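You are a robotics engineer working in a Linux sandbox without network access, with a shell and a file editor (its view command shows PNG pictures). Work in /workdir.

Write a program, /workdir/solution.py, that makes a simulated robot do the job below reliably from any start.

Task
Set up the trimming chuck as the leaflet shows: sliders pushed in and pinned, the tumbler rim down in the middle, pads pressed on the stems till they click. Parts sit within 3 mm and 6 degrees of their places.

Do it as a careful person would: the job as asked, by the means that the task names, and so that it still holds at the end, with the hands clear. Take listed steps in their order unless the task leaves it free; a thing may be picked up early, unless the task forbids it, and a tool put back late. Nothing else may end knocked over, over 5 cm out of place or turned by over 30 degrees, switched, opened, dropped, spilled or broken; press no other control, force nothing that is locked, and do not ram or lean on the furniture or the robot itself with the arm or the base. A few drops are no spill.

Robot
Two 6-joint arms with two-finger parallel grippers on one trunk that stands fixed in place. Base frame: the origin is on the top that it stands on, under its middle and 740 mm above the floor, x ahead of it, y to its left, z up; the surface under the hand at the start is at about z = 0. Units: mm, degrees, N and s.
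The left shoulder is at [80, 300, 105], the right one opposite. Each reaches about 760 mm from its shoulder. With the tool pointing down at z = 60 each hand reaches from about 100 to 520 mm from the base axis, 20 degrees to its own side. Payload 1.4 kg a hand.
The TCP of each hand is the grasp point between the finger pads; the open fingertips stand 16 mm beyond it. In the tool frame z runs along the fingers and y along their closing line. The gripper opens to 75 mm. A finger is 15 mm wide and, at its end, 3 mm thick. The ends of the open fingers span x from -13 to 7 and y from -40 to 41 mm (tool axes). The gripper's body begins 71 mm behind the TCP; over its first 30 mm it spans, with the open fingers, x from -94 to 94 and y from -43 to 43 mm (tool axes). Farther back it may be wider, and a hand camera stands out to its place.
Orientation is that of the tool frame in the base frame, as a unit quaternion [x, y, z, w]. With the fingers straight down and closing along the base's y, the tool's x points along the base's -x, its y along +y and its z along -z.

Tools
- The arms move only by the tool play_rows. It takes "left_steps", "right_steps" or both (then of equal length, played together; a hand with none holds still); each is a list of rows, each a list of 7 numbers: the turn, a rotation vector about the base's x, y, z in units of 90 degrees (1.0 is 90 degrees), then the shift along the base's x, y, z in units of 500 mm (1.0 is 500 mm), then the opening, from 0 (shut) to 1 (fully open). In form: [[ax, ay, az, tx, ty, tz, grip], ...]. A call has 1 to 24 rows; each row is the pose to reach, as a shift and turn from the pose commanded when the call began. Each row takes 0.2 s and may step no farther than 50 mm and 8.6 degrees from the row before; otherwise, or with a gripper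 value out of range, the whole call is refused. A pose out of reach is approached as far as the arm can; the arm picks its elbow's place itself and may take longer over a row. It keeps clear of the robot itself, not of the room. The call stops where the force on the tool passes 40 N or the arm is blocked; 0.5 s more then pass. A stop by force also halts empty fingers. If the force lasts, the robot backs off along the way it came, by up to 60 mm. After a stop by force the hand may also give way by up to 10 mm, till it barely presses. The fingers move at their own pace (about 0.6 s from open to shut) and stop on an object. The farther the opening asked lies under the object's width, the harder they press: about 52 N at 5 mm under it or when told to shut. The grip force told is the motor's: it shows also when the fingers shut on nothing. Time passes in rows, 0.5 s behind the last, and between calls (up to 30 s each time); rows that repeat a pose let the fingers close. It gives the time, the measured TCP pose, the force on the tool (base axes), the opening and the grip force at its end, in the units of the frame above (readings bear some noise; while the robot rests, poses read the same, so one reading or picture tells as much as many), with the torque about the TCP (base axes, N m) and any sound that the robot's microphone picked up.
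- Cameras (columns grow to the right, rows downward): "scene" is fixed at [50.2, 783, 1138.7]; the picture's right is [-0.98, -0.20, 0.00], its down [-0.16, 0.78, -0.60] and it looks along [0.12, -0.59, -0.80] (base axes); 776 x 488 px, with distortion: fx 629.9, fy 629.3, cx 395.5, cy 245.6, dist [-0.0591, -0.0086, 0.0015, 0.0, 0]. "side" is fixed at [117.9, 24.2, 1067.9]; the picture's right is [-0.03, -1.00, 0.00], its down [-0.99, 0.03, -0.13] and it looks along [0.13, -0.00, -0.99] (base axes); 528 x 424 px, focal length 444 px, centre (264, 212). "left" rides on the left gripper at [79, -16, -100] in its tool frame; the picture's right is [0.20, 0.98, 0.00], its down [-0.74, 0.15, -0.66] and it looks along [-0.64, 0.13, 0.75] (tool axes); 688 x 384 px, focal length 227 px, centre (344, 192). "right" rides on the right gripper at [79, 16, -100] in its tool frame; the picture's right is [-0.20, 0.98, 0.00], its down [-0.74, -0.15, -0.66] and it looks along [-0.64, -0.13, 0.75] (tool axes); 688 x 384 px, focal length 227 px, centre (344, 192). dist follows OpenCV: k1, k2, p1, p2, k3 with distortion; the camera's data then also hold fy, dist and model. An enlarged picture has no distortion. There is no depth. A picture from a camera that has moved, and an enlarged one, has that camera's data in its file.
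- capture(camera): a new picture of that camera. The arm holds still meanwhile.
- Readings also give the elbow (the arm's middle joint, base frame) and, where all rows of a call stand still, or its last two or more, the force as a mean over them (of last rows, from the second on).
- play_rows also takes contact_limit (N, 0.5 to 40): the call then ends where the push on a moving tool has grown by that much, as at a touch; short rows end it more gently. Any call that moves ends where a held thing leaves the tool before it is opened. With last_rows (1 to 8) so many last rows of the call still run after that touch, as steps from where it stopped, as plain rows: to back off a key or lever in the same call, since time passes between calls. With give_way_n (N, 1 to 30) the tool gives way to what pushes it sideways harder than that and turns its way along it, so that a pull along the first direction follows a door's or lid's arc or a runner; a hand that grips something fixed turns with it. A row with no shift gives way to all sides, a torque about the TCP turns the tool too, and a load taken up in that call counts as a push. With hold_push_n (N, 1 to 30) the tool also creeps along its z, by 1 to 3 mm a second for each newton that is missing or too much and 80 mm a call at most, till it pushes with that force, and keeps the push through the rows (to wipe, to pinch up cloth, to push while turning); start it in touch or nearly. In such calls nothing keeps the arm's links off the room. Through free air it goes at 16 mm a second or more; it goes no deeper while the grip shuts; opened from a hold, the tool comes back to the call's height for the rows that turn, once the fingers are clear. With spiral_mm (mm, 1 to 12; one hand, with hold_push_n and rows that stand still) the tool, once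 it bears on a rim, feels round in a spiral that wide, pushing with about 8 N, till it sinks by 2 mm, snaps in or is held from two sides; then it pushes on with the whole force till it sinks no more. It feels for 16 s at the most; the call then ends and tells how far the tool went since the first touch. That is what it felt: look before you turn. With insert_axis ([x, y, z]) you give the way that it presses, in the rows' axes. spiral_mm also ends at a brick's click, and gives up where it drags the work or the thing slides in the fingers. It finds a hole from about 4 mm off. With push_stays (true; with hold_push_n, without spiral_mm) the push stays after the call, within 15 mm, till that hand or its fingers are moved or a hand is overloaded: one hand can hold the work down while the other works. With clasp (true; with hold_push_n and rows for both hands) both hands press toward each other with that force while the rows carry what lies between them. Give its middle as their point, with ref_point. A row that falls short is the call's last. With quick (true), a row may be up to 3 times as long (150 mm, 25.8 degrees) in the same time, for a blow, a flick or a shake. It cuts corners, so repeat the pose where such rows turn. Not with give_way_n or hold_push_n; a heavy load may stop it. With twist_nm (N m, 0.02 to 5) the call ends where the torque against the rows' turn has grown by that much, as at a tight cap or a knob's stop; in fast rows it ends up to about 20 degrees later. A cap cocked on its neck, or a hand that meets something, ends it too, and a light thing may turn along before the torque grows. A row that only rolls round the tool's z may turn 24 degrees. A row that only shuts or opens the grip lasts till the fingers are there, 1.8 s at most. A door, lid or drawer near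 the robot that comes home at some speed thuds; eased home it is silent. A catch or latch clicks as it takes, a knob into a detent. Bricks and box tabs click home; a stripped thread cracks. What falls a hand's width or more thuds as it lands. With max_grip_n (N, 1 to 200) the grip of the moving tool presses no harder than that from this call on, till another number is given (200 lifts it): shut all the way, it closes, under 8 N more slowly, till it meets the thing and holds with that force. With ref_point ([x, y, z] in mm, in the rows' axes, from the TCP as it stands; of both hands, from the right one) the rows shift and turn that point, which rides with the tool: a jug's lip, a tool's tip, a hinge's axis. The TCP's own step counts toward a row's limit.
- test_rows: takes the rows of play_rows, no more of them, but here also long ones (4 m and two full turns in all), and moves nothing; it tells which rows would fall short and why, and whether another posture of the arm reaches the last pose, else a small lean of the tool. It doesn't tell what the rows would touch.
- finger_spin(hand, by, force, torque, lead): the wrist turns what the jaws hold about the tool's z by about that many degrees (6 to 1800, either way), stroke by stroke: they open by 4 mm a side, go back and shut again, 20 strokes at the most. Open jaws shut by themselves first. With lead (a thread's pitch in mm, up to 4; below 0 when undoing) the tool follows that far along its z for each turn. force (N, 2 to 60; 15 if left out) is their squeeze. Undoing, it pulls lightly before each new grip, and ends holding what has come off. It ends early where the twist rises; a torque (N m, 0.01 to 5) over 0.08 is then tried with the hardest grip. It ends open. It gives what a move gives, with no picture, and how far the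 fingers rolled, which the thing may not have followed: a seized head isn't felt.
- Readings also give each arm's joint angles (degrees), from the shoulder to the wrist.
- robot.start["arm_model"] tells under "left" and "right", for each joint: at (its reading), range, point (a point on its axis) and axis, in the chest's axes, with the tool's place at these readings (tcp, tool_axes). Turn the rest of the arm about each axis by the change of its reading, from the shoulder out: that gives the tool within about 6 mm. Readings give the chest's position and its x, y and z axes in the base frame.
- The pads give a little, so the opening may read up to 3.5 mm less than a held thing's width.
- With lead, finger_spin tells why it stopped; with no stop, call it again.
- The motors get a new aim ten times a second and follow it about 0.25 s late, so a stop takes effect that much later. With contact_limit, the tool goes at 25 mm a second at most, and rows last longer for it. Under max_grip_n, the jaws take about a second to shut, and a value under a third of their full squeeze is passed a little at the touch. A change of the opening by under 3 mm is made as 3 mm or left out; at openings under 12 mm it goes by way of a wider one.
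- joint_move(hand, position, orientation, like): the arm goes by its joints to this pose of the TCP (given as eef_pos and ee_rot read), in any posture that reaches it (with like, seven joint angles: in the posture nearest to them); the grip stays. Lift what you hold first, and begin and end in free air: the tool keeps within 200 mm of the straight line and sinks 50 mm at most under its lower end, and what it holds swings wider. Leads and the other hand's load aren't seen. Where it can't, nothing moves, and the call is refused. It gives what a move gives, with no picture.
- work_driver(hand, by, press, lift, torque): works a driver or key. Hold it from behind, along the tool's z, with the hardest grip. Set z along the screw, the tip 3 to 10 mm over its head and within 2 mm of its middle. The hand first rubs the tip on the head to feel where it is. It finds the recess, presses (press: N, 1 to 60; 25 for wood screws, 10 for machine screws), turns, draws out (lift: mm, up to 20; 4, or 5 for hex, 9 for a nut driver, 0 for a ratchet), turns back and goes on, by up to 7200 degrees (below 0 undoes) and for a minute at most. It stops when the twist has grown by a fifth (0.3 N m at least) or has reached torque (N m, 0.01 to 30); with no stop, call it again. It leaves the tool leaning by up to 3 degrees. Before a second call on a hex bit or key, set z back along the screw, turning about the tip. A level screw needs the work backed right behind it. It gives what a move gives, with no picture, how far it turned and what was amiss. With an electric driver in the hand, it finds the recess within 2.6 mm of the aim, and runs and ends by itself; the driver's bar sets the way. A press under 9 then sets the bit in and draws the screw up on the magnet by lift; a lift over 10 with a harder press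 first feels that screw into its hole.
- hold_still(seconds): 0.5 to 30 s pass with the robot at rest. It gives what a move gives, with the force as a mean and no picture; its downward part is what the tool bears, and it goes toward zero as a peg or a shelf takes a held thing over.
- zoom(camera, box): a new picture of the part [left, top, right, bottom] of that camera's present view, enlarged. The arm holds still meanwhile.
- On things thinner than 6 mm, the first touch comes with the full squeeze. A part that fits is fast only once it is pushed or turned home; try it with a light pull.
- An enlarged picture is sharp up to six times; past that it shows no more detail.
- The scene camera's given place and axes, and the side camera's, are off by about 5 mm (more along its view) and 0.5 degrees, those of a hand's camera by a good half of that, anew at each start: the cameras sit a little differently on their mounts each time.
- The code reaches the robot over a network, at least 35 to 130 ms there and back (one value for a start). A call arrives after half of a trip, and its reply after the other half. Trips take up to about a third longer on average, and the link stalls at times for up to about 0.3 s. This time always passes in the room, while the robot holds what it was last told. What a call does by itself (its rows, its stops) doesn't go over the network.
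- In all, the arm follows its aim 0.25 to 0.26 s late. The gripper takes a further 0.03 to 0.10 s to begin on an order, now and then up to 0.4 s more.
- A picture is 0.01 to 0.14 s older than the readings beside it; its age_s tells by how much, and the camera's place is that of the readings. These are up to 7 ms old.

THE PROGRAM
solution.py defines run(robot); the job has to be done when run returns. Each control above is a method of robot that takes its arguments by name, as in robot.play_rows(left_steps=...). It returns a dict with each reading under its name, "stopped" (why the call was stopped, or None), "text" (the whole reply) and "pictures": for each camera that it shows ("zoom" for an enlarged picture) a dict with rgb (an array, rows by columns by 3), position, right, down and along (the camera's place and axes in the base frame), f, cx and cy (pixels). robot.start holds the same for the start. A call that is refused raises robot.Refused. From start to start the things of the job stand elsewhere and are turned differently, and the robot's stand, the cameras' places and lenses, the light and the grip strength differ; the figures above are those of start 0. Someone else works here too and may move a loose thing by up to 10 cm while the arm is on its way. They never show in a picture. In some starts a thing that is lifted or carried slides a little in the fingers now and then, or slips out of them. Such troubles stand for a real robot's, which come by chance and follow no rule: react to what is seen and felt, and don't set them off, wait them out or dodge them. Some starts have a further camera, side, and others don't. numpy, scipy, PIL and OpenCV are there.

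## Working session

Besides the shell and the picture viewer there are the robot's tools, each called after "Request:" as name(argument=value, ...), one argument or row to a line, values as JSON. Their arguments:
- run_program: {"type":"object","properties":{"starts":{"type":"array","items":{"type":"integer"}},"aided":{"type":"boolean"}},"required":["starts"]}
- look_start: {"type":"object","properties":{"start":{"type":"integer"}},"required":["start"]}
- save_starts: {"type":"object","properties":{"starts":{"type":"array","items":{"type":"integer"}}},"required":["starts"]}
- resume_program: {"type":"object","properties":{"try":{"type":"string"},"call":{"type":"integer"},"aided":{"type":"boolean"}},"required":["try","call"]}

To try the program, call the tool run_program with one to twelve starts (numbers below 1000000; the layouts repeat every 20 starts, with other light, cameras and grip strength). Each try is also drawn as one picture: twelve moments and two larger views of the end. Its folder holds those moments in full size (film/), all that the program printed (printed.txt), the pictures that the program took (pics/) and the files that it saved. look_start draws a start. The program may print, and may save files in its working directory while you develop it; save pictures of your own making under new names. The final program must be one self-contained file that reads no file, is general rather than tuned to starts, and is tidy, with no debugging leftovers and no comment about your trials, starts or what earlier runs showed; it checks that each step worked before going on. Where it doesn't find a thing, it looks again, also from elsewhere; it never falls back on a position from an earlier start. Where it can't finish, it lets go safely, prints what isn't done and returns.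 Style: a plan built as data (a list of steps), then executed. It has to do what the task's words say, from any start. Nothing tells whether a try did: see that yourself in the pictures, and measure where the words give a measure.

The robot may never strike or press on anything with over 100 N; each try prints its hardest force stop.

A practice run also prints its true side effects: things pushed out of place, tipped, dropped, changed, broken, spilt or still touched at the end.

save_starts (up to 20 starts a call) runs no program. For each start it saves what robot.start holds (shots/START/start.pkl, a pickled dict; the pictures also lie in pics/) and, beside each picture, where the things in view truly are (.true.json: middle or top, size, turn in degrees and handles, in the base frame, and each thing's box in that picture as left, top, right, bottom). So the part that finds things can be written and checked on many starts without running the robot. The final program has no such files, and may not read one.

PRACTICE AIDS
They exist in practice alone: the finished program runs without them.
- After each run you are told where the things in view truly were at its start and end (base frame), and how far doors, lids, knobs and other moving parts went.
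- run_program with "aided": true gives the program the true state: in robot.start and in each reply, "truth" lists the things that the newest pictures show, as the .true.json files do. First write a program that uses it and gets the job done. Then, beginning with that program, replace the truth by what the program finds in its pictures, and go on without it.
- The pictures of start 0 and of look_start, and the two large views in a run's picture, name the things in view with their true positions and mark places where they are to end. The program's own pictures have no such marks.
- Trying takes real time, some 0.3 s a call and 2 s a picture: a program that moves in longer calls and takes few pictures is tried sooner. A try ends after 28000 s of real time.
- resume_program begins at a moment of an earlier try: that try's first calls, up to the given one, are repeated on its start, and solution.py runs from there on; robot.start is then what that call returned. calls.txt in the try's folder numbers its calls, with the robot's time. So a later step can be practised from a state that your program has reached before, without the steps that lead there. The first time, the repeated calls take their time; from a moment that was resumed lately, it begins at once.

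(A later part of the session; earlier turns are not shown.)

```bash
cd /workdir; cat src/j_work.py src/k_main.py
```

```text
# ---------------------------------------------------------------- taking parts and setting them down

PINCH = np.array([0, 0, 9.0])
MISSES = np.array([(0, 0, 0), (0, 0, 0), (1.2, 0, 0), (-0.6, 1, 0), (-0.6, -1, 0)])


def pinched(kind, hold, seen):
    """A part's pose in the tool frame once the fingers have centred and squared it."""
    meant = inverse(hold.tool)
    change = motion(kind, meant, seen)
    step = np.r_[turn_vector(change) * Y, (carry(change, PINCH) - PINCH) * [1, 0, 1]]
    return moved(meant, step, PINCH)


class Fitter(Cell):
    """The cell's handiwork."""

    def __init__(self, robot):
        super().__init__(robot)
        self.oriented = self.reviewed = self.upset = False

    def free_seats(self, kind):
        return [seat_goal(kind, seat) for seat in range(len(kind.seats)) if not self.seated(kind, seat)]

    def next_grasp(self, kind):
        """The best next move for a kind: a part to its seat or a stage nearer to it, or something else out of the way."""
        self.search(KINDS)
        if not self.loose(kind) and self.free_seats(kind):
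            self.unseen = SEARCH_GRID
            self.search([kind])
        parts, goals = self.loose(kind), self.free_seats(kind)
        if not parts:
            raise Setback(f"a {kind.name} is nowhere to be seen")
        for part in parts:
            seat = seat_entered(kind, part.at)
            if seat is not None:
                parts, goals = [part], [seat_goal(kind, seat)]
                break
        planners = [Planner(self, part) for part in parts]
        grasps = itertools.chain([assign(planners, goals)], (planner.by_stopovers(goals) for planner in planners),
                                 self.clearings(parts, goals))
        grasp = next(filter(None, grasps), None)
        if grasp is None:
            for part in parts:
                self.forget(part)
            raise Setback(f"no hand can bring a {kind.name} to its place")
        return grasp

    def clearings(self, parts, goals):
        """Grasps that move a loose part away from these parts or goals, the nearest first."""
        def distance(other):
            places = [goal.landing[:3, 3] for goal in goals] + [part.middle() for part in parts if part is not other]
            return np.linalg.norm((places - other.middle())[:, :2], axis=1).min()

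        for other in sorted((part for kind in KINDS for part in self.loose(kind)), key=distance):
            if distance(other) < 100 and all(differ(other.kind, other.at, hole, 4, 8) for hole in other.kind.racked):
                planner = Planner(self, other)
                yield planner.straight_to(planner.stopovers(BOARD_SPOTS))

    def take(self, grasp):
        """Closes a hand on a part. Gives False, with nothing touched, where a close look calls for a new plan."""
        arm, part, kind, hold, tool = grasp.arm, grasp.part, grasp.part.kind, grasp.hold, grasp.tool
        arm.grip = min(FULL_OPENING, hold.width + APPROACH_GAP)
        self.travel(arm, arm.joints(drawn_back(tool, STANDOFF), 0))
        for lowered in (False, True):
            planned = part.at
            there = self.study(arm, part) and part.seat is None and not differ(kind, planned, part.at, 8, 10)
            tool = motion(kind, planned, part.at) @ tool
            way = [drawn_back(tool, 0.5), drawn_back(tool, 15)]
            if not there or tightness(arm, way, hold.width, APPROACH_GAP - 3, self.obstacles(part)) == math.inf:
                if lowered:
                    arm.glide(drawn_back(arm.tool(), STANDOFF))
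                return False
            if not lowered:
                arm.glide(drawn_back(tool, 24), rest=0)
                arm.sag = 0.5 * (arm.meant - arm.q)
                arm.glide(tool, 4)
        if np.linalg.norm(carry(arm.tool(), PINCH) - carry(tool, PINCH)) > 1.8:
            arm.settle(tool, carry(tool, PINCH), 1.2)
        in_hand = pinched(kind, hold, inverse(arm.tool()) @ part.at)
        self.reviewed = False
        arm.set_grip(0, max_grip_n=kind.squeeze)
        print('   closed',arm.opening,arm.reply[arm.side+'_grip_force'],(in_hand@hold.tool)[:3,3])  #DBG
        if not -5 < arm.opening - hold.width < 3:
            part.views = []
            arm.set_grip(hold.width + APPROACH_GAP)
            raise Setback(f"the fingers didn't close on the {kind.name}")
        arm.load, part.holder, part.in_hand, part.width, part.clicked = part, arm, in_hand, hold.width, False
        return True

    def regard(self, arm, *points):
        """Looks at the held part, and at some points beside it, to learn just how it sits in the fingers."""
        part, kind = arm.load, arm.load.kind
        if not arm.still_holds():
            raise Setback(f"the {kind.name} has slipped out")
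        wide, close = self.look(arm, np.vstack([part.corners(), *points]))
        tool, views = arm.tool(), [self.screened(close, part)]
        pivot, expected = carry(tool, PINCH), part.place()
        fit = refit(kind, expected, views, belief((0.3, 2, 0.3), (1, 0.25, 0.7), tool[:3, :3]), 2, pivot)
        if fit.support < 0.78:
            prior = belief((0.5, 8, 0.5), (3, 0.4, 3), tool[:3, :3])
            slid = [moved(expected, np.r_[tool[:3, 1] * math.radians(degrees), tool[:3, :3] @ (x, 0, z)], pivot)
                    for degrees in (0, -15, 15) for x, z in ((0, 0), (-5, 0), (5, 0), (0, 6), (0, 12))]
            fits = [fit] + [refit(kind, at, views, prior, 3, pivot) for at in slid]
            fit = max(fits, key=lambda fit: fit.support * fit.count ** 0.3)
        ch=inverse(tool)@motion(kind,expected,fit.at)@tool; print('   regard %.2f'%fit.support,fit.count,carry(ch,PINCH)-PINCH,np.degrees(turn_vector(ch)),'trim',LOG[-1]['views'][0].camera[:3,3]-LOG[-1]['guess'][:3,3])  #DBG
        LOG[-1]['fitted']=[(kind.name,fit.at)]  #DBG
        if fit.support > 0.45:
            part.in_hand = inverse(tool) @ fit.at
        self.notice(wide)

    def tool_for(self, arm, at):
        """The tool's pose at which its load has this pose."""
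        return motion(arm.load.kind, arm.load.place(), at) @ arm.tool()

    def bring(self, arm, goals):
        """Carries the load to a little above one of the goals, and gives that goal; None where it gets to none."""
        part = arm.load
        for _ in range(4):
            planner = Planner(self, part)
            tools, aims, choice = planner.ways_to_put(arm, Hold(inverse(part.in_hand), part.width, 0), planner.free(goals))
            if choice.best[0] == math.inf:
                return None
            tool, goal = tools[choice.best[1]], aims[choice.best[1]]
            self.travel(arm, arm.joints(shifted(tool, goal.way()[1]), 0))
            self.regard(arm)
            distance, degrees = apart(tool, self.tool_for(arm, goal.at))
            if distance < 3 and degrees < 4 and planner.free([goal]):
                return goal
        return None

    def set_down(self, arm, goal):
        """Lowers the load from above a goal till it rests there."""
        arm.glide(self.tool_for(arm, shifted(goal.at, 10 * Z)), 5, 0)
        arm.sag = 0.5 * (arm.meant - arm.q)
        arm.glide(self.tool_for(arm, goal.at), 2)
        arm.press(self.tool_for(arm, goal.at), arm.load.in_hand[:3, 3], -1.5 * Z)
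        arm.relax()

    def insert(self, arm, goal):
        """Lowers the load from above a goal into its mouth, and on to the landing."""
        part, kind = arm.load, arm.load.kind
        for miss in MISSES:
            landing = shifted(goal.landing, miss)
            above, mouth = shifted(landing, (goal.depth + 7) * Z), shifted(landing, (goal.depth + 2.5) * Z)
            if part.place()[2, 3] > above[2, 3] + 20:
                arm.glide(self.tool_for(arm, shifted(above, 8 * Z)), 7, 0)
            arm.approach(self.tool_for(arm, above), above[:3, 3], 0.8)
            self.regard(arm, mouth[:3, 3] - 6 * Z)
            arm.settle(self.tool_for(arm, mouth), mouth[:3, 3], 0.7)
            tool = self.tool_for(arm, landing)
            arm.glide(tool, max(1.8, goal.depth / 10))
            print('     slid',arm.tool()[:3,3]-tool[:3,3])  #DBG
            if arm.press(tool, part.in_hand[:3, 3], -min(kind.pushes[0], 5) * Z) < goal.depth - 2.5:
                return
            arm.relax()
            arm.glide(shifted(arm.tool(), 8 * Z), 3, 0)
        raise Setback(f"the {kind.name} didn't go in")

    def drive(self, arm, goal):
        """Pushes the load, which is on its way into a seat, home; takes it out again if it won't go."""
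        part, kind = arm.load, arm.load.kind
        way_out = kind.way_out(goal.seat)
        along, bearing = -unit(way_out), -2.5 * Z * bool(kind.slide)
        for push in kind.pushes:
            tool = shifted(arm.tool(), along * (along @ (goal.at - part.place())[:3, 3]))
            if kind.slide:
                arm.relax()
                arm.follow(arm.line(tool, 3), lead=arm.lead_for(bearing, part.middle()))
            arm.press(tool, PINCH, push * along, bearing)
            if part.clicked or not kind.clicks:
                arm.relax()
                self.regard(arm)
                print('   held at',(inverse(goal.at)@part.place())[:3,3])  #DBG
                if part.clicked or along @ (goal.at - part.place())[:3, 3] < 1.4:
                    return
        arm.relax()
        arm.glide(shifted(arm.tool(), way_out * (1 + 2 / np.linalg.norm(way_out)) - (part.place() - goal.at)[:3, 3]), 3)
        raise Setback(f"the {kind.name} didn't go home")

    def let_go(self, arm, goal):
        """Opens the hand, draws it back, and looks where the part has come to rest."""
        part = arm.load
        part.at = part.place() if goal.depth else goal.settled
        arm.load, part.holder, part.views = None, None, []
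        arm.set_grip(part.width + RELEASE_GAP)
        arm.glide(drawn_back(arm.tool(), 35), 7)
        self.study(arm, part)

    def put(self, arm, *choices):
        """Puts the load at a goal out of the first choice that it can get to, else down anywhere."""
        part = arm.load
        seat = seat_entered(part.kind, part.place())
        if seat is not None:
            goal = seat_goal(part.kind, seat)
        else:
            if self.obstacles().hand_room(arm, arm.q, part.width, part.skin_in_hand()) < 8:
                arm.glide(shifted(arm.tool(), LIFT * Z), 6, 0)
            planner, as_held = Planner(self, part), [about(Z, yaw) @ part.place()[:3, :3] for yaw in range(0, 360, 45)]
            choices += tuple(planner.stopovers(PLATE_SPOTS + BOARD_SPOTS, rests) for rests in (None, as_held))
            goal = next(filter(None, (self.bring(arm, goals) for goals in choices)), None)
            if goal is None:
                raise Setback(f"there is no place for the {part.kind.name}")
            print(' put',part.kind.name,goal.seat,goal.at[:3,3],'tilt %.0f'%angle(goal.at[:3,2],Z))  #DBG
            (self.insert if goal.depth else self.set_down)(arm, goal)
        if goal.seat is not None:
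            self.drive(arm, goal)
        self.let_go(arm, goal)

    def recover(self):
        """After a setback: finds out whether a hand has lost its part, gets empty hands clear, and looks again."""
        for arm in self.arms:
            if arm.is_parked() or not self.oriented:
                continue
            arm.mishaps.append(arm.tool())
            if arm.load:
                arm.set_grip(0)
                if arm.still_holds():
                    continue
                print(f"The {arm.load.kind.name} has slipped out of the {arm.side} hand.")
                self.forget(arm.load)
                arm.load = None
            arm.set_grip(max(arm.grip, arm.opening + RELEASE_GAP))
            if self.obstacles().hand_room(arm, arm.q, arm.opening) < 12:
                arm.glide(drawn_back(arm.tool(), 35), 7)
            self.notice(self.look(arm)[0])

    # ------------------------------------------------------------ the steps of the job

    def take_stock(self):
        """Finds the chuck and all parts."""
        if not self.oriented:
            self.get_bearings()
            self.oriented = True
        self.search(KINDS)
        self.wary = False

    def mount(self, kind):
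        """Brings one more part of a kind to its seat, or the work a move nearer to that."""
        for arm in self.arms:
            if arm.load:
                again = arm.load.kind is kind and sum(apart(arm.tool(), old)[0] < 70 for old in arm.mishaps) < 3
                return self.put(arm, self.free_seats(kind) if again else [])
        grasp = self.next_grasp(kind)
        print(' take',grasp.part.kind.name,grasp.part.middle(),grasp.arm.side,'to',grasp.goal.seat,'cost %.1f lean %.0f'%(grasp.cost,angle(grasp.hold.tool[:3,2],-Z)))  #DBG
        if self.take(grasp):
            self.put(grasp.arm, [grasp.goal], self.free_seats(kind) if grasp.part.kind is kind else [])

    def review(self):
        """Looks the whole chuck over from two sides, and once more at any part that doesn't show as it should."""
        views = []
        for _ in range(2):
            arm, q = self.vantage(np.array([0, 0, 70.0]), 95, avoid=[view.hand[1] for view in views])
            if arm is None:
                raise Setback("there is no view of the chuck")
            self.travel(arm, q)
            views.append(self.look(arm, np.vstack([part.corners() for part in self.parts if part.seat is not None]))[1])
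        for part in [part for part in self.parts if part.seat is not None]:
            kind, home = part.kind, part.kind.seats[part.seat]
            fit = refit(kind, part.at, [self.screened(view, part) for view in views], belief(1, 1), 2)
            print('   review',kind.name,part.seat,'%.2f'%fit.support,fit.count,(inverse(home)@fit.at)[:3,3],'%.1f'%offset(kind,home,fit.at)[1])  #DBG
            if fit.support < 0.6 or differ(kind, fit.at, home, 2.2, 4.5):
                self.revisit(part)
        self.reviewed = True

    def revisit(self, part):
        """Studies a part from where it shows best."""
        arm, q = self.vantage(part.middle(), 80, watch=part)
        if arm is None:
            raise Setback(f"there is no view of a {part.kind.name}")
        self.travel(arm, q)
        self.study(arm, part)

    def withdraw(self):
        """Empties the hands and takes them clear of the work."""
        for arm in self.arms:
            if arm.load:
                self.put(arm)
        for arm in self.arms:
            arm.grip = FULL_OPENING if arm.is_parked() else arm.grip
            self.park(arm)


# ---------------------------------------------------------------- the plan

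class Step:
    """A piece of the job: what it is called, how to work at it, and how to tell that it is done."""

    def __init__(self, name, work, is_done, goes=10):
        self.name, self.work, self.is_done, self.goes = name, work, is_done, goes


LEAFLET_ORDER = [(SLIDER, "push slider {} in"), (PIN, "pin slider {}"), (STEM, "set stem {} in its slider"),
                 (TUMBLER, "set the tumbler rim down in the middle"), (PAD, "press pad {} on till it clicks")]


def mounted(kind, count, cell):
    return len(kind.seats) - len(cell.free_seats(kind)) >= count


def make_plan():
    return [
        Step("find the chuck and the parts", Fitter.take_stock, lambda cell: not cell.wary, goes=3),
        *(Step(words.format(count), functools.partial(Fitter.mount, kind=kind), functools.partial(mounted, kind, count))
          for kind, words in LEAFLET_ORDER for count in range(1, len(kind.seats) + 1)),
        Step("check the chuck", Fitter.review, lambda cell: cell.reviewed, goes=4),
        Step("take the hands clear", Fitter.withdraw, lambda cell: all(arm.is_parked() for arm in cell.arms), goes=4),
    ]


def execute(cell, plan):
    """Works at the first step that isn't done, till all are done or one has used up its goes."""
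    while True:
        step = next((step for step in plan if not step.is_done(cell)), None)
        if step is None or step.goes == 0:
            return
        step.goes -= 1
        try:
            if cell.upset:
                cell.recover()
                cell.upset = False
            step.work(cell)
        except (Setback, cell.robot.Refused) as trouble:
            print(f"Trouble with '{step.name}': {trouble}")
            cell.upset = True
        if not cell.upset and not cell.wary: checkpoint(cell,str(cell.robot.n))  #DBG


def run(robot):
    cell, plan = Fitter(robot), make_plan()
    cell = restore(robot) or cell  #DBG
    execute(cell, plan)
    undone = [step.name for step in plan[:-1] if not step.is_done(cell)]
    execute(cell, plan[-1:])
    undone += [step.name for step in plan[-1:] if not step.is_done(cell)]
    print("Not done: " + "; ".join(undone) if undone else "The chuck is set up.")
```

```bash
cd /workdir; cat src/h_cell.py src/i_plan.py
```

```text
# ---------------------------------------------------------------- the robot at its table

UNSEEN = Shape([box((-300, 170), (-480, 480), (0, 98))])
SEARCH_GRID = np.array(list(itertools.product(np.arange(-275, 180, 35.0), np.arange(-455, 440, 35.0), (24,))))
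FIRST_VIEWS = [(320, 90, 45), (300, 200, 30), (270, 40, 55), (350, 150, 60), (230, 150, 30), (300, 0, 70)]


class Cell:
    """The arms, and what is known of the things on the table."""

    def __init__(self, robot):
        self.robot = robot
        self.arms = [Arm(robot, "left"), Arm(robot, "right")]
        self.parts = [Part(STEM, at, 0.5, []) for at in STEM.racked]
        self.leaflet = pose(None, (145, 0, 0))
        self.unseen, self.last_loss = SEARCH_GRID, None
        self.wary = True

    def of_kind(self, kind):
        return [part for part in self.parts if part.kind is kind]

    def loose(self, kind):
        return [part for part in self.of_kind(kind) if part.seat is None and not part.holder]

    def seated(self, kind, seat):
        return next((part for part in self.of_kind(kind) if part.seat == seat), None)

    def obstacles(self, *without, blanket=False):
        feet = [arm.calibration.foot() * [1, 1, 0] for arm in self.arms if arm.calibration.sightings]
        placed = [(TABLE, HERE, 0), (FIXTURE, HERE, 0), (RING, HERE, 0), (LEAFLET, self.leaflet, 4)]
        base = next(arm.calibration.base for arm in self.arms if arm.calibration.sightings)
        placed += [(ARM_BASE, pose(base[:3, :3], foot), 0) for foot in feet]
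        placed.append((CAMERA_POLE, pose(None, np.mean(feet, 0) - 60 * base[:3, 0] if len(feet) == 2 else base[:3, 3]), 0))
        placed += [(part.kind.shape, part.at, part.doubt()) for part in self.parts if not part.holder and part not in without]
        return Obstacles(placed + [(UNSEEN, HERE, 0)] * (self.wary or blanket))

    def travel(self, arm, goal, rest=1):
        """Takes an arm through free air to these readings; the other arm makes way first."""
        for other in self.arms:
            if other is not arm:
                self.park(other)
        self.swing(arm, goal, rest)

    def park(self, arm):
        if not arm.is_parked():
            self.swing(arm, PARKED[arm.side], 0)

    def swing(self, arm, goal, rest):
        path = route(arm, goal, self.obstacles(), self.obstacles(blanket=True))
        if path is None:
            raise Setback(f"no free way for the {arm.side} arm")
        arm.trim, arm.sag = HERE, np.zeros(6)
        arm.follow(path, rest)

    def screened(self, view, *without):
        """A view that knows what may stand in front of these parts."""
        parts = [(part.kind.shape, part.place(), 0.3) for part in self.parts if part not in without]
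        return view.behind(view.hand, (LEAFLET, self.leaflet, 0), *parts)

    def placed(self, view, arm):
        view.camera, view.cast = arm.camera(), arm.cast
        view.hand = (hand_shape(round(arm.width())), arm.tool(), 1.0)
        return self.screened(view)

    def picture(self, arm, box=None):
        if box is None:
            return self.placed(View(self.robot.capture(camera=arm.side)["pictures"][arm.side]), arm)
        return self.placed(View(self.robot.zoom(camera=arm.side, box=box)["pictures"]["zoom"]), arm)

    def close_up(self, arm, wide, points):
        """An enlarged picture of the part of a wide one that holds these points."""
        pixels = wide.project(points)
        size = np.array([wide.width, wide.height])
        half = size * np.clip((np.ptp(pixels, axis=0) / size).max() * 0.6, 1 / 12, 0.5)
        middle = np.clip((pixels.min(0) + pixels.max(0)) / 2, half, size - half)
        return self.picture(arm, np.r_[middle - half, middle + half].round().astype(int).tolist())

    def look(self, arm, closely=None):
        """A wide picture, and an enlarged one of some points if asked; the fixture in them tells where the hand is."""
        views = [self.picture(arm)]
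        if closely is not None:
            views.append(self.close_up(arm, views[0], closely))
        guess = views[0].camera
        prior = np.linalg.inv(4 * arm.calibration.doubt(arm.q))
        for reaches in ([5, 3, 2], [12, 9, 6, 4, 3, 2]):
            fit = fit_edges(FIXTURE, HERE, views[:1], prior, reaches, guess[:3, 3])
            if fit.support > 0.68:
                break
        else:
            start = climb(functools.partial(shade_match, views[0], PLATE_SHADES), HERE, guess[:3, 3], 1.5, 5)
            other = fit_edges(FIXTURE, start, views[:1], prior / 4, [6, 4, 3, 2], guess[:3, 3], HERE)
            fit = other if other.count > max(400, 1.2 * fit.count) else fit
        if fit.count > 80 and fit.support > 0.55:
            if closely is not None:
                fit = fit_edges(FIXTURE, fit.at, views, prior, [4, 2.5], guess[:3, 3], HERE)
            camera = inverse(fit.at) @ guess
            arm.calibration.learn(arm.q, camera, fit.information)
            arm.trim = camera @ inverse(arm.calibration.camera(arm.q)[0])
            views = [self.placed(view, arm) for view in views]
        LOG.append(dict(what='look',side=arm.side,q=arm.q,views=views,fit=fit,guess=guess,reply=arm.reply,tool=arm.tool(),width=arm.width(),n=self.robot.n,parts=[(p.kind.name,p.place(),p.merit,p.seat,bool(p.holder)) for p in self.parts]))  #DBG
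        return views

    def vantage(self, point, distance, arms=None, avoid=(), watch=None):
        """An arm, and readings at which its camera sees the point from about this far below the tool.

        It keeps to other headings than the tool poses to avoid, and sees as much as it can of a part to watch."""
        def hidden(eye):
            points = carry(watch.at, watch.kind.skin[::3])
            return np.any([part.kind.shape.hides(carry(inverse(part.at), points), carry(inverse(part.at), eye), -0.5)
                           for part in self.parts if part is not watch], 0).mean()

        options = []
        for arm, heading, lean in itertools.product(arms or self.arms, range(0, 360, 15), (-15, -5, 5, 15, 25, 35)):
            tool = hand_pose(point, heading, lean)
            for farther in (0, 25, 50):
                q = arm.joints(shifted(tool, -(distance + farther) * tool[:3, 2]))
                if q is not None and not any(apart(arm.tool(q), other)[1] < 40 for other in avoid):
                    cost = abs(q - arm.q).sum() + abs(q[5]) / 2 + abs(lean) / 12 + farther / 20 + 2 / slack(arm.side, q)
                    cost += 20 * hidden(carry(arm.tool(q), arm.calibration.mount[:3, 3])) if watch else 0
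                    options.append((cost + 1.5 * arm.is_parked(), arm, q))
        obstacles = self.obstacles()
        for _, arm, q in sorted(options, key=lambda option: option[0])[:120]:
            if obstacles.hand_room(arm, q, arm.grip) >= 8:
                return arm, q
        return None, None

    def meet_fixture(self, arm):
        """Finds the fixture with an arm's camera, and learns how the arm and the camera truly stand."""
        s = 1 if arm.side == "left" else -1
        for x, y, heading in FIRST_VIEWS:
            arm.follow([joints_for(arm.side, hand_pose((x, s * y, 155), -s * heading, 8))])
            view = self.picture(arm)
            fit = find_fixture(view.behind(view.hand))
            if fit.support > 0.62 and fit.count > 600:
                break
        else:
            raise Setback("the chuck plate was not found")
        camera = inverse(fit.at) @ arm.camera()
        yaw = about(Z, -math.degrees(math.atan2(fit.at[1, 0], fit.at[0, 0])))
        arm.calibration.restart(pose(yaw, -yaw @ fit.at[:3, 3] * [1, 1, 0]))
        arm.calibration.learn(arm.q, camera, fit.information)
        wides, fingers = [], []
        for point in (None, (-40, 70 * s, 28), (30, 10 * s, 28), (-70, -10 * s, 28)):
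            if point is not None:
                q = self.vantage(point, 115, [arm], [view.camera @ inverse(arm.calibration.mount) for view in wides])[1]
                if q is None:
                    continue
                self.swing(arm, q, 1)
            wide, close = self.look(arm, carry(arm.tool(), box((7,), (-52, 52), (-25, 25))))
            wides.append(wide)
            fingers.append(close.behind())
            fingers[-1].camera = camera_mount(arm.side)
            fit = find_fingers(fingers)
            arm.calibration.mount = inverse(fit.at) @ camera_mount(arm.side)
            arm.calibration.solve()
        print('fingers %.2f'%fit.support,(inverse(fit.at)@camera_mount(arm.side))[:3,3]-camera_mount(arm.side)[:3,3])  #DBG
        if fit.support < 0.5:
            raise Setback(f"the {arm.side} camera doesn't show its fingers")
        arm.cast = plate_colour(wides)
        for view in wides:
            view.cast = arm.cast
        return wides

    def get_bearings(self):
        """Calibrates both arms on the fixture, and finds the leaflet."""
        for arm in self.arms:
            arm.rebase(4)
            arm.follow([PARKED[arm.side]], 0)
        wides = []
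        for arm in self.arms:
            wides += self.meet_fixture(arm)
            if arm is self.arms[0]:
                self.park(arm)
        self.leaflet = find_leaflet([view.behind(view.hand) for view in wides]).at
        for view in wides[1:4] + wides[5:]:
            self.notice(view)
            self.unseen = self.unseen[~self.covered(view, 330)]

    # ------------------------------------------------------------ keeping track of the parts

    def notice(self, view, *studied):
        """Brings the loose parts up to date with a wide picture."""
        for kind in KINDS:
            if kind.tint is None:
                continue
            verdicts = {part: self.verdict(part, view) for part in self.loose(kind) if part not in studied}
            doubted = [part for part, verdict in verdicts.items() if verdict != "fine"]
            for pixel in patches(kind, self.screened(view, *doubted)):
                known = next((part for part in doubted if covers(kind, part.at, view, pixel)), None)
                self.identify(kind, view, pixel, known, 3)
                doubted = [part for part in doubted if part is not known]
            for part in doubted:
                if verdicts[part] == "gone":
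                    print('   gone',kind.name,part.middle())  #DBG
                    self.forget(part)
            surplus = len(self.of_kind(kind)) - len(kind.seats)
            if surplus > 0:
                weakest = sorted(self.loose(kind), key=lambda part: part.merit + (part in studied))[:surplus]
                self.parts = [part for part in self.parts if part not in weakest or part.merit > 0.65]

    def verdict(self, part, view):
        """What a view says of a loose part: that it is fine, gone, or worth a new fit."""
        distance = distance_to(view, part.middle())
        if distance > 380 or not view.inside(view.project(part.middle()), 8):
            return "fine"
        agreement, share = colour_agreement(part.kind, part.at, self.screened(view, part))
        if share < 0.6:
            return "fine"
        news = all(angle(part.middle() - view.camera[:3, 3], part.middle() - old.camera[:3, 3]) > 20
                   or distance < 0.8 * distance_to(old, part.middle()) for old in part.views)
        unsure = part.merit < 0.75 or not is_upright(part.at)
        return "gone" if agreement < 0.2 else "unsure" if agreement < 0.5 or (unsure and news) else "fine"

    def identify(self, kind, view, pixel, known, tries):
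        """Fits a part to a patch of its colour, along with its earlier views where it hasn't moved since."""
        views = [view]
        guesses = guesses_for(kind, self.screened(view, known), pixel, tries)
        at, score = best_fit(kind, guesses + [known.at] if known else guesses, [self.screened(view, known)])
        if known and known.views:
            both = views + sorted(known.views, key=lambda old: distance_to(old, known.middle()) / old.f ** 0.5)[:2]
            joint_at, joint_score = best_fit(kind, [at, known.at, *guesses], [self.screened(v, known) for v in both])
            if joint_score > score - 0.17:
                at, score, views = joint_at, joint_score, both
        print('   id',kind.name,'known' if known else 'new',carry(at,kind.shape.middle).round(),'tilt %.0f merit %.2f views %d'%(angle(at[:3,2],Z),score,len(views)))  #DBG
        if known:
            if score > min(0.45, known.merit):
                known.at, known.merit, known.views = at, score, views
        elif score > 0.45 and all(offset(kind, at, part.place())[0] > kind.painted.radius for part in self.of_kind(kind)):
            self.parts.append(Part(kind, at, score, views))

    def forget(self, part):
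        """Gives a part up as lost; the search for it will begin where it last was."""
        self.unseen, self.last_loss = SEARCH_GRID, part.middle()
        self.parts.remove(part)

    def spot_stems(self, arm, wide):
        """Looks closely at whatever may be a stem in a wide picture; bare steel has no colour to go by."""
        for guesses in stem_guesses(self.screened(wide)):
            if self.missing([STEM]):
                close = self.close_up(arm, wide, carry(guesses[0], 1.3 * (STEM.shape.corners - 7 * Z)))
                at, score = best_fit(STEM, guesses, [close])
                print('   stem?',carry(at,STEM.shape.middle).round(),'tilt %.0f merit %.2f'%(angle(at[:3,2],Z),score))  #DBG
                if score > 0.7 and all(offset(STEM, at, part.place())[0] > 10 for part in self.of_kind(STEM)):
                    self.parts.append(Part(STEM, at, score, [close]))

    def missing(self, kinds):
        return [kind for kind in kinds if sum(part.merit >= 0.5 for part in self.of_kind(kind)) < len(kind.seats)]

    def search(self, kinds):
        """Looks round till all parts of these kinds are known: first at the board, or where one was lost."""
        while self.missing(kinds) and len(self.unseen):
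            beyond = (np.maximum(abs(self.unseen[:, :2]) - BOARD_HALF, 0) if self.last_loss is None
                      else (self.unseen - self.last_loss)[:, :2])
            weights = np.exp(-np.linalg.norm(beyond, axis=1) / 70)
            spacing = np.linalg.norm(self.unseen[:, None] - self.unseen, axis=2)
            best = (np.exp(-(spacing / 90) ** 2) @ weights).argmax()
            point = self.unseen[best]
            self.unseen = self.unseen[spacing[best] > 30]
            arm, q = self.vantage(point, 125)
            print('  search',point,arm and arm.side,len(self.unseen),[k.name for k in self.missing(kinds)])  #DBG
            if arm:
                self.travel(arm, q)
                wide = self.look(arm)[0]
                self.notice(wide)
                if self.missing([STEM]):
                    self.spot_stems(arm, wide)
                self.unseen = self.unseen[~self.covered(wide, 250 if self.missing([STEM]) else 330)]

    def covered(self, view, distance):
        """Which of the places yet to be searched a view shows from near enough."""
        return self.screened(view).shows(self.unseen, 14) & (np.linalg.norm(self.unseen - view.camera[:3, 3], axis=1) < distance)

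    def study(self, arm, part):
        """Looks closely at a part that lies before the hand; tells whether it is there, and forgets it if not."""
        kind = part.kind
        wide, close = self.look(arm, carry(pose(None, part.middle()), box(*[np.array([-1, 1]) * (0.6 * kind.shape.radius + 8)] * 3)))
        at, score = best_fit(kind, [part.at], [self.screened(close, part)])
        if kind.tint is None and score < 0.75:
            guesses = [guess for guesses in stem_guesses(self.screened(close, part)) for guess in guesses]
            at, score = best_fit(kind, [at, *guesses], [self.screened(close, part)])
        if kind.tint is None or score > 0.74 and is_upright(at):
            part.at, part.merit, part.views = at, score - 0.15 * (kind.tint is None), [close]
        else:
            part.merit = min(part.merit, 0.4)
            for view in (close, wide):
                pixel = next((p for p in patches(kind, self.screened(view, part)) if covers(kind, part.at, view, p)), None)
                if pixel is not None and part.merit < 0.7:
                    self.identify(kind, view, pixel, part, 7)
        seat = seat_entered(kind, part.at)
        home = seat is not None and not differ(kind, part.at, kind.seats[seat], 2.2, 4.5) and (part.clicked or not kind.clicks)
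        part.seat = seat if home else None
        print('   study',kind.name,part.middle(),'tilt %.0f merit %.2f'%(angle(part.at[:3,2],Z),part.merit),'first %.2f'%score,'' if seat is None else 'seat %d %s %s %.1f'%(seat,home,(inverse(kind.seats[seat])@part.at)[:3,3],offset(kind,part.at,kind.seats[seat])[1]))  #DBG
        LOG[-1]['fitted']=[(kind.name,part.at)]  #DBG
        if part.merit <= 0.5:
            self.forget(part)
        self.notice(wide, part)
        return part in self.parts


# ---------------------------------------------------------------- choosing a grasp

STANDOFF, LIFT, APPROACH_GAP, RELEASE_GAP = 48.0, 30.0, 15.0, 9.0
PLATE_SPOTS = [[(-76, 0)]]
BOARD_SPOTS = [[(-95, 150), (-95, 215), (-25, 185), (45, 185), (-95, 275)],
               [(-95, -150), (-95, -215), (-25, -250), (45, -250), (-95, -275)]]


def drawn_back(tool, mm):
    return shifted(tool, -mm * tool[:3, 2])


def motion(kind, at, goal):
    """The motion that takes a part from one pose to another, with no needless turn of a round part about its axis."""
    if not kind.round:
        return goal @ inverse(at)
    rotation = onto(at[:3, 2], goal[:3, 2])
    return pose(rotation, goal[:3, 3] - rotation @ at[:3, 3])


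def strain(arm, tools, opening):
    """How awkward each of these poses is for an arm; endless where it can't take it or the hand would meet the ground."""
    q = arm.calibration.joints(tools)
    spare = slack(arm.side, q)
    able = (spare > 3) & (tools[:, 2, 2] < -0.3)
    corners = hand_shape(round(opening)).corners @ tools[able, :3, :3].transpose(0, 2, 1) + tools[able, None, :3, 3]
    able[able] = (corners[..., 2] > ground_under(corners) + 1).all(1)
    cost = 5 / np.maximum(spare, 1) + 3 * (1 + tools[:, 2, 2]) + abs(q[:, 4:]) @ (1 / 2, 1 / 3) + 4 * np.maximum(0, -q[:, 2] - 0.6)
    for mishap in arm.mishaps:
        alike = (tools[:, :3, :3] * mishap[:3, :3]).sum((1, 2)) > 2.8
        cost += np.exp(-np.linalg.norm(tools[:, :3, 3] - mishap[:3, 3], axis=1) / 40) * (1.5 + 2.5 * alike)
    return np.where(able, cost, math.inf)


def tightness(arm, tools, width, gap, obstacles):
    """How cramped the hand is at worst: open by a gap in each pose, and shut in the first; endless where it doesn't fit."""
    room = 6.0
    for tool, opening in [(tool, width + gap) for tool in tools] + [(tools[0], width)]:
        q = arm.joints(tool, 2)
        room = -1 if q is None else obstacles.hand_room(arm, q, opening, enough=room)
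        if room < 0:
            return math.inf
    return 5 / (room + 1)


class Choice:
    """Tool poses to choose from, each with what it costs; their room is checked only when it matters."""

    def __init__(self, costs, check):
        self.costs, self.check = costs, check
        self.bound = costs.min(initial=math.inf)

    def best(self):
        """The least cost, and the number of the pose that has it."""
        best = (math.inf, -1)
        for k in np.argsort(self.costs)[:60]:
            if self.costs[k] + 1 < best[0]:
                best = min(best, (self.costs[k] + self.check(k), k))
        return best


class Goal:
    """Where a part is to be put: it comes down on the landing, is then moved to at, and rests as settled once let go."""

    def __init__(self, at, rise, depth=0.0, seat=None, landing=None, settled=None, cost=0.0):
        self.at, self.rise, self.depth, self.seat, self.cost = at, rise, depth, seat, cost
        self.landing = at if landing is None else landing
        self.settled = at if settled is None else settled

    def way(self):
        """Some shifts from the goal that lie on the way to it."""
        slide = (self.landing - self.at)[:3, 3]
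        return [0 * Z, slide + self.rise * Z, slide + self.rise / 2 * Z] + [slide, slide / 2] * bool(slide.any())


def seat_goal(kind, seat):
    at = kind.seats[seat]
    return Goal(at, kind.rise, kind.depth, seat, shifted(at, kind.slide * at[:3, 0]))


def resting(kind, rotation, spot):
    """The pose in which a part, turned so, touches the ground with its middle over a spot."""
    place = np.r_[spot, 0] - rotation @ kind.shape.middle
    place[2] = ground_under(np.array(spot)) - (kind.shape.corners @ rotation[2]).min()
    return pose(rotation, place)


class Grasp:
    def __init__(self, cost, arm, part, hold, tool, goal):
        self.cost, self.arm, self.part, self.hold, self.tool, self.goal = cost, arm, part, hold, tool, goal


class Planner:
    """Finds ways to move one part among the others."""

    def __init__(self, cell, part):
        self.arms, self.part, self.kind = cell.arms, part, part.kind
        self.obstacles = cell.obstacles(part)
        self.others = [other for other in cell.parts if other is not part]

    def free(self, goals):
        """The goals that no loose part blocks."""
        def blocks(other, goal):
            if other.seat is not None or np.linalg.norm(other.middle() - goal.at[:3, 3]) > 160:
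                return False
            points = np.vstack([carry(goal.at, self.kind.skin) + shift for shift in goal.way()])
            return other.kind.shape.gap(carry(inverse(other.at), points)).min() < 1.5

        return [goal for goal in goals if not any(blocks(other, goal) for other in self.others)]

    def ways_to_take(self, arm, hold, at):
        tools = at @ self.kind.spins @ hold.tool

        def check(k):
            way = [drawn_back(tools[k], mm) for mm in (0, 12, 28, STANDOFF)] + [shifted(tools[k], LIFT * Z)]
            return tightness(arm, way, hold.width, APPROACH_GAP, self.obstacles)

        return tools, Choice(strain(arm, tools, hold.width + APPROACH_GAP), check)

    def ways_to_put(self, arm, hold, goals):
        spins = self.kind.spins
        tools = (np.reshape([goal.at for goal in goals], (-1, 1, 4, 4)) @ (spins @ hold.tool)).reshape(-1, 4, 4)
        goals = np.repeat(goals, len(spins))

        def check(k):
            way = [shifted(tools[k], shift) for shift in goals[k].way()] + [drawn_back(tools[k], mm) for mm in (15, 35)]
            return tightness(arm, way, hold.width, RELEASE_GAP, self.obstacles)

        costs = strain(arm, tools, hold.width + RELEASE_GAP) + np.repeat([goal.cost for goal in goals[::len(spins)]], len(spins))
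        return tools, goals, Choice(costs, check)

    def puts(self, goals):
        """For each arm and hold that may serve, the ways to put the part at one of these goals."""
        goals = self.free(goals)
        puts = [(arm, hold, *self.ways_to_put(arm, hold, goals)[1:]) for arm in self.arms for hold in self.kind.holds]
        return [put for put in puts if put[-1].bound < math.inf]

    def grasp(self, at, puts):
        """The handiest way to take the part from a pose so that the same hold serves to put it down, or None."""
        options = [(arm, hold, goals, put, *self.ways_to_take(arm, hold, at)) for arm, hold, goals, put in puts]
        bounds = [hold.cost + put.bound + take.bound for _, hold, _, put, _, take in options]
        least, best = math.inf, None
        for k in np.argsort(bounds):
            arm, hold, goals, put, tools, take = options[k]
            if bounds[k] + 2 < least and take.best[0] < math.inf and hold.cost + take.best[0] + put.best[0] < least:
                least = hold.cost + take.best[0] + put.best[0]
                best = Grasp(least, arm, self.part, hold, tools[take.best[1]], goals[put.best[1]])
        return best

    def straight_to(self, goals):
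        return self.grasp(self.part.at, self.puts(goals))

    def by_stopovers(self, goals):
        """A grasp that takes the part to a place from which it gets to one of the goals in one move, or in two; or None."""
        puts = self.puts(goals)
        for _ in range(2):
            stopovers, onward = self.stopovers(PLATE_SPOTS + BOARD_SPOTS), {}
            for goal in stopovers:
                key = (goal.settled[:3, 2 * self.kind.round:].round(2) + 0).tobytes()
                if key not in onward:
                    onward[key] = self.grasp(goal.settled, puts)
                goal.cost += onward[key].cost / 2 if onward[key] else math.inf
            puts = self.puts([goal for goal in stopovers if goal.cost < math.inf])
            grasp = self.grasp(self.part.at, puts)
            if grasp:
                return grasp
        return None

    def stopovers(self, areas, rests=None):
        """Places to put the part for a while: its rack, and the freest spot of each area, the nearer to upright the better."""
        kind = self.kind
        middles = np.array([other.middle()[:2] for other in self.others] + [(1000, 0)])
        goals = [Goal(at, LIFT, 14.0) for at in kind.racked]
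        for spots in areas:
            spot = max(spots, key=lambda spot: min(np.linalg.norm(middles - spot, axis=1).min(), 110))
            for rest in rests or [rest for rest in kind.rests[::1 if kind.round else 2] if rest[2, 2] > -0.3]:
                rights_itself = rest[2, 2] > 0.7 and not kind.racked
                settled = resting(kind, onto(rest[:, 2], Z) @ rest if rights_itself else rest, spot)
                if rests or rights_itself or abs(rest[2, 2]) < 0.4:
                    goals.append(Goal(resting(kind, rest, spot), LIFT, settled=settled, cost=angle(rest[:, 2], Z) / 20))
        return goals


def assign(planners, goals):
    """The handiest grasp out of the best way to share some parts out among these goals, or None."""
    grasps = {(planner, goal): planner.straight_to([goal]) for planner in planners for goal in goals}
    count = min(len(planners), len(goals))
    sharings = [[grasps[pair] for pair in zip(some, order)] for some in itertools.combinations(planners, count)
                for order in itertools.permutations(goals, count)]
    best = min(sharings, key=lambda sharing: sum(grasp.cost if grasp else 25 for grasp in sharing))
    return min(filter(None, best), key=lambda grasp: grasp.cost, default=None)
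```

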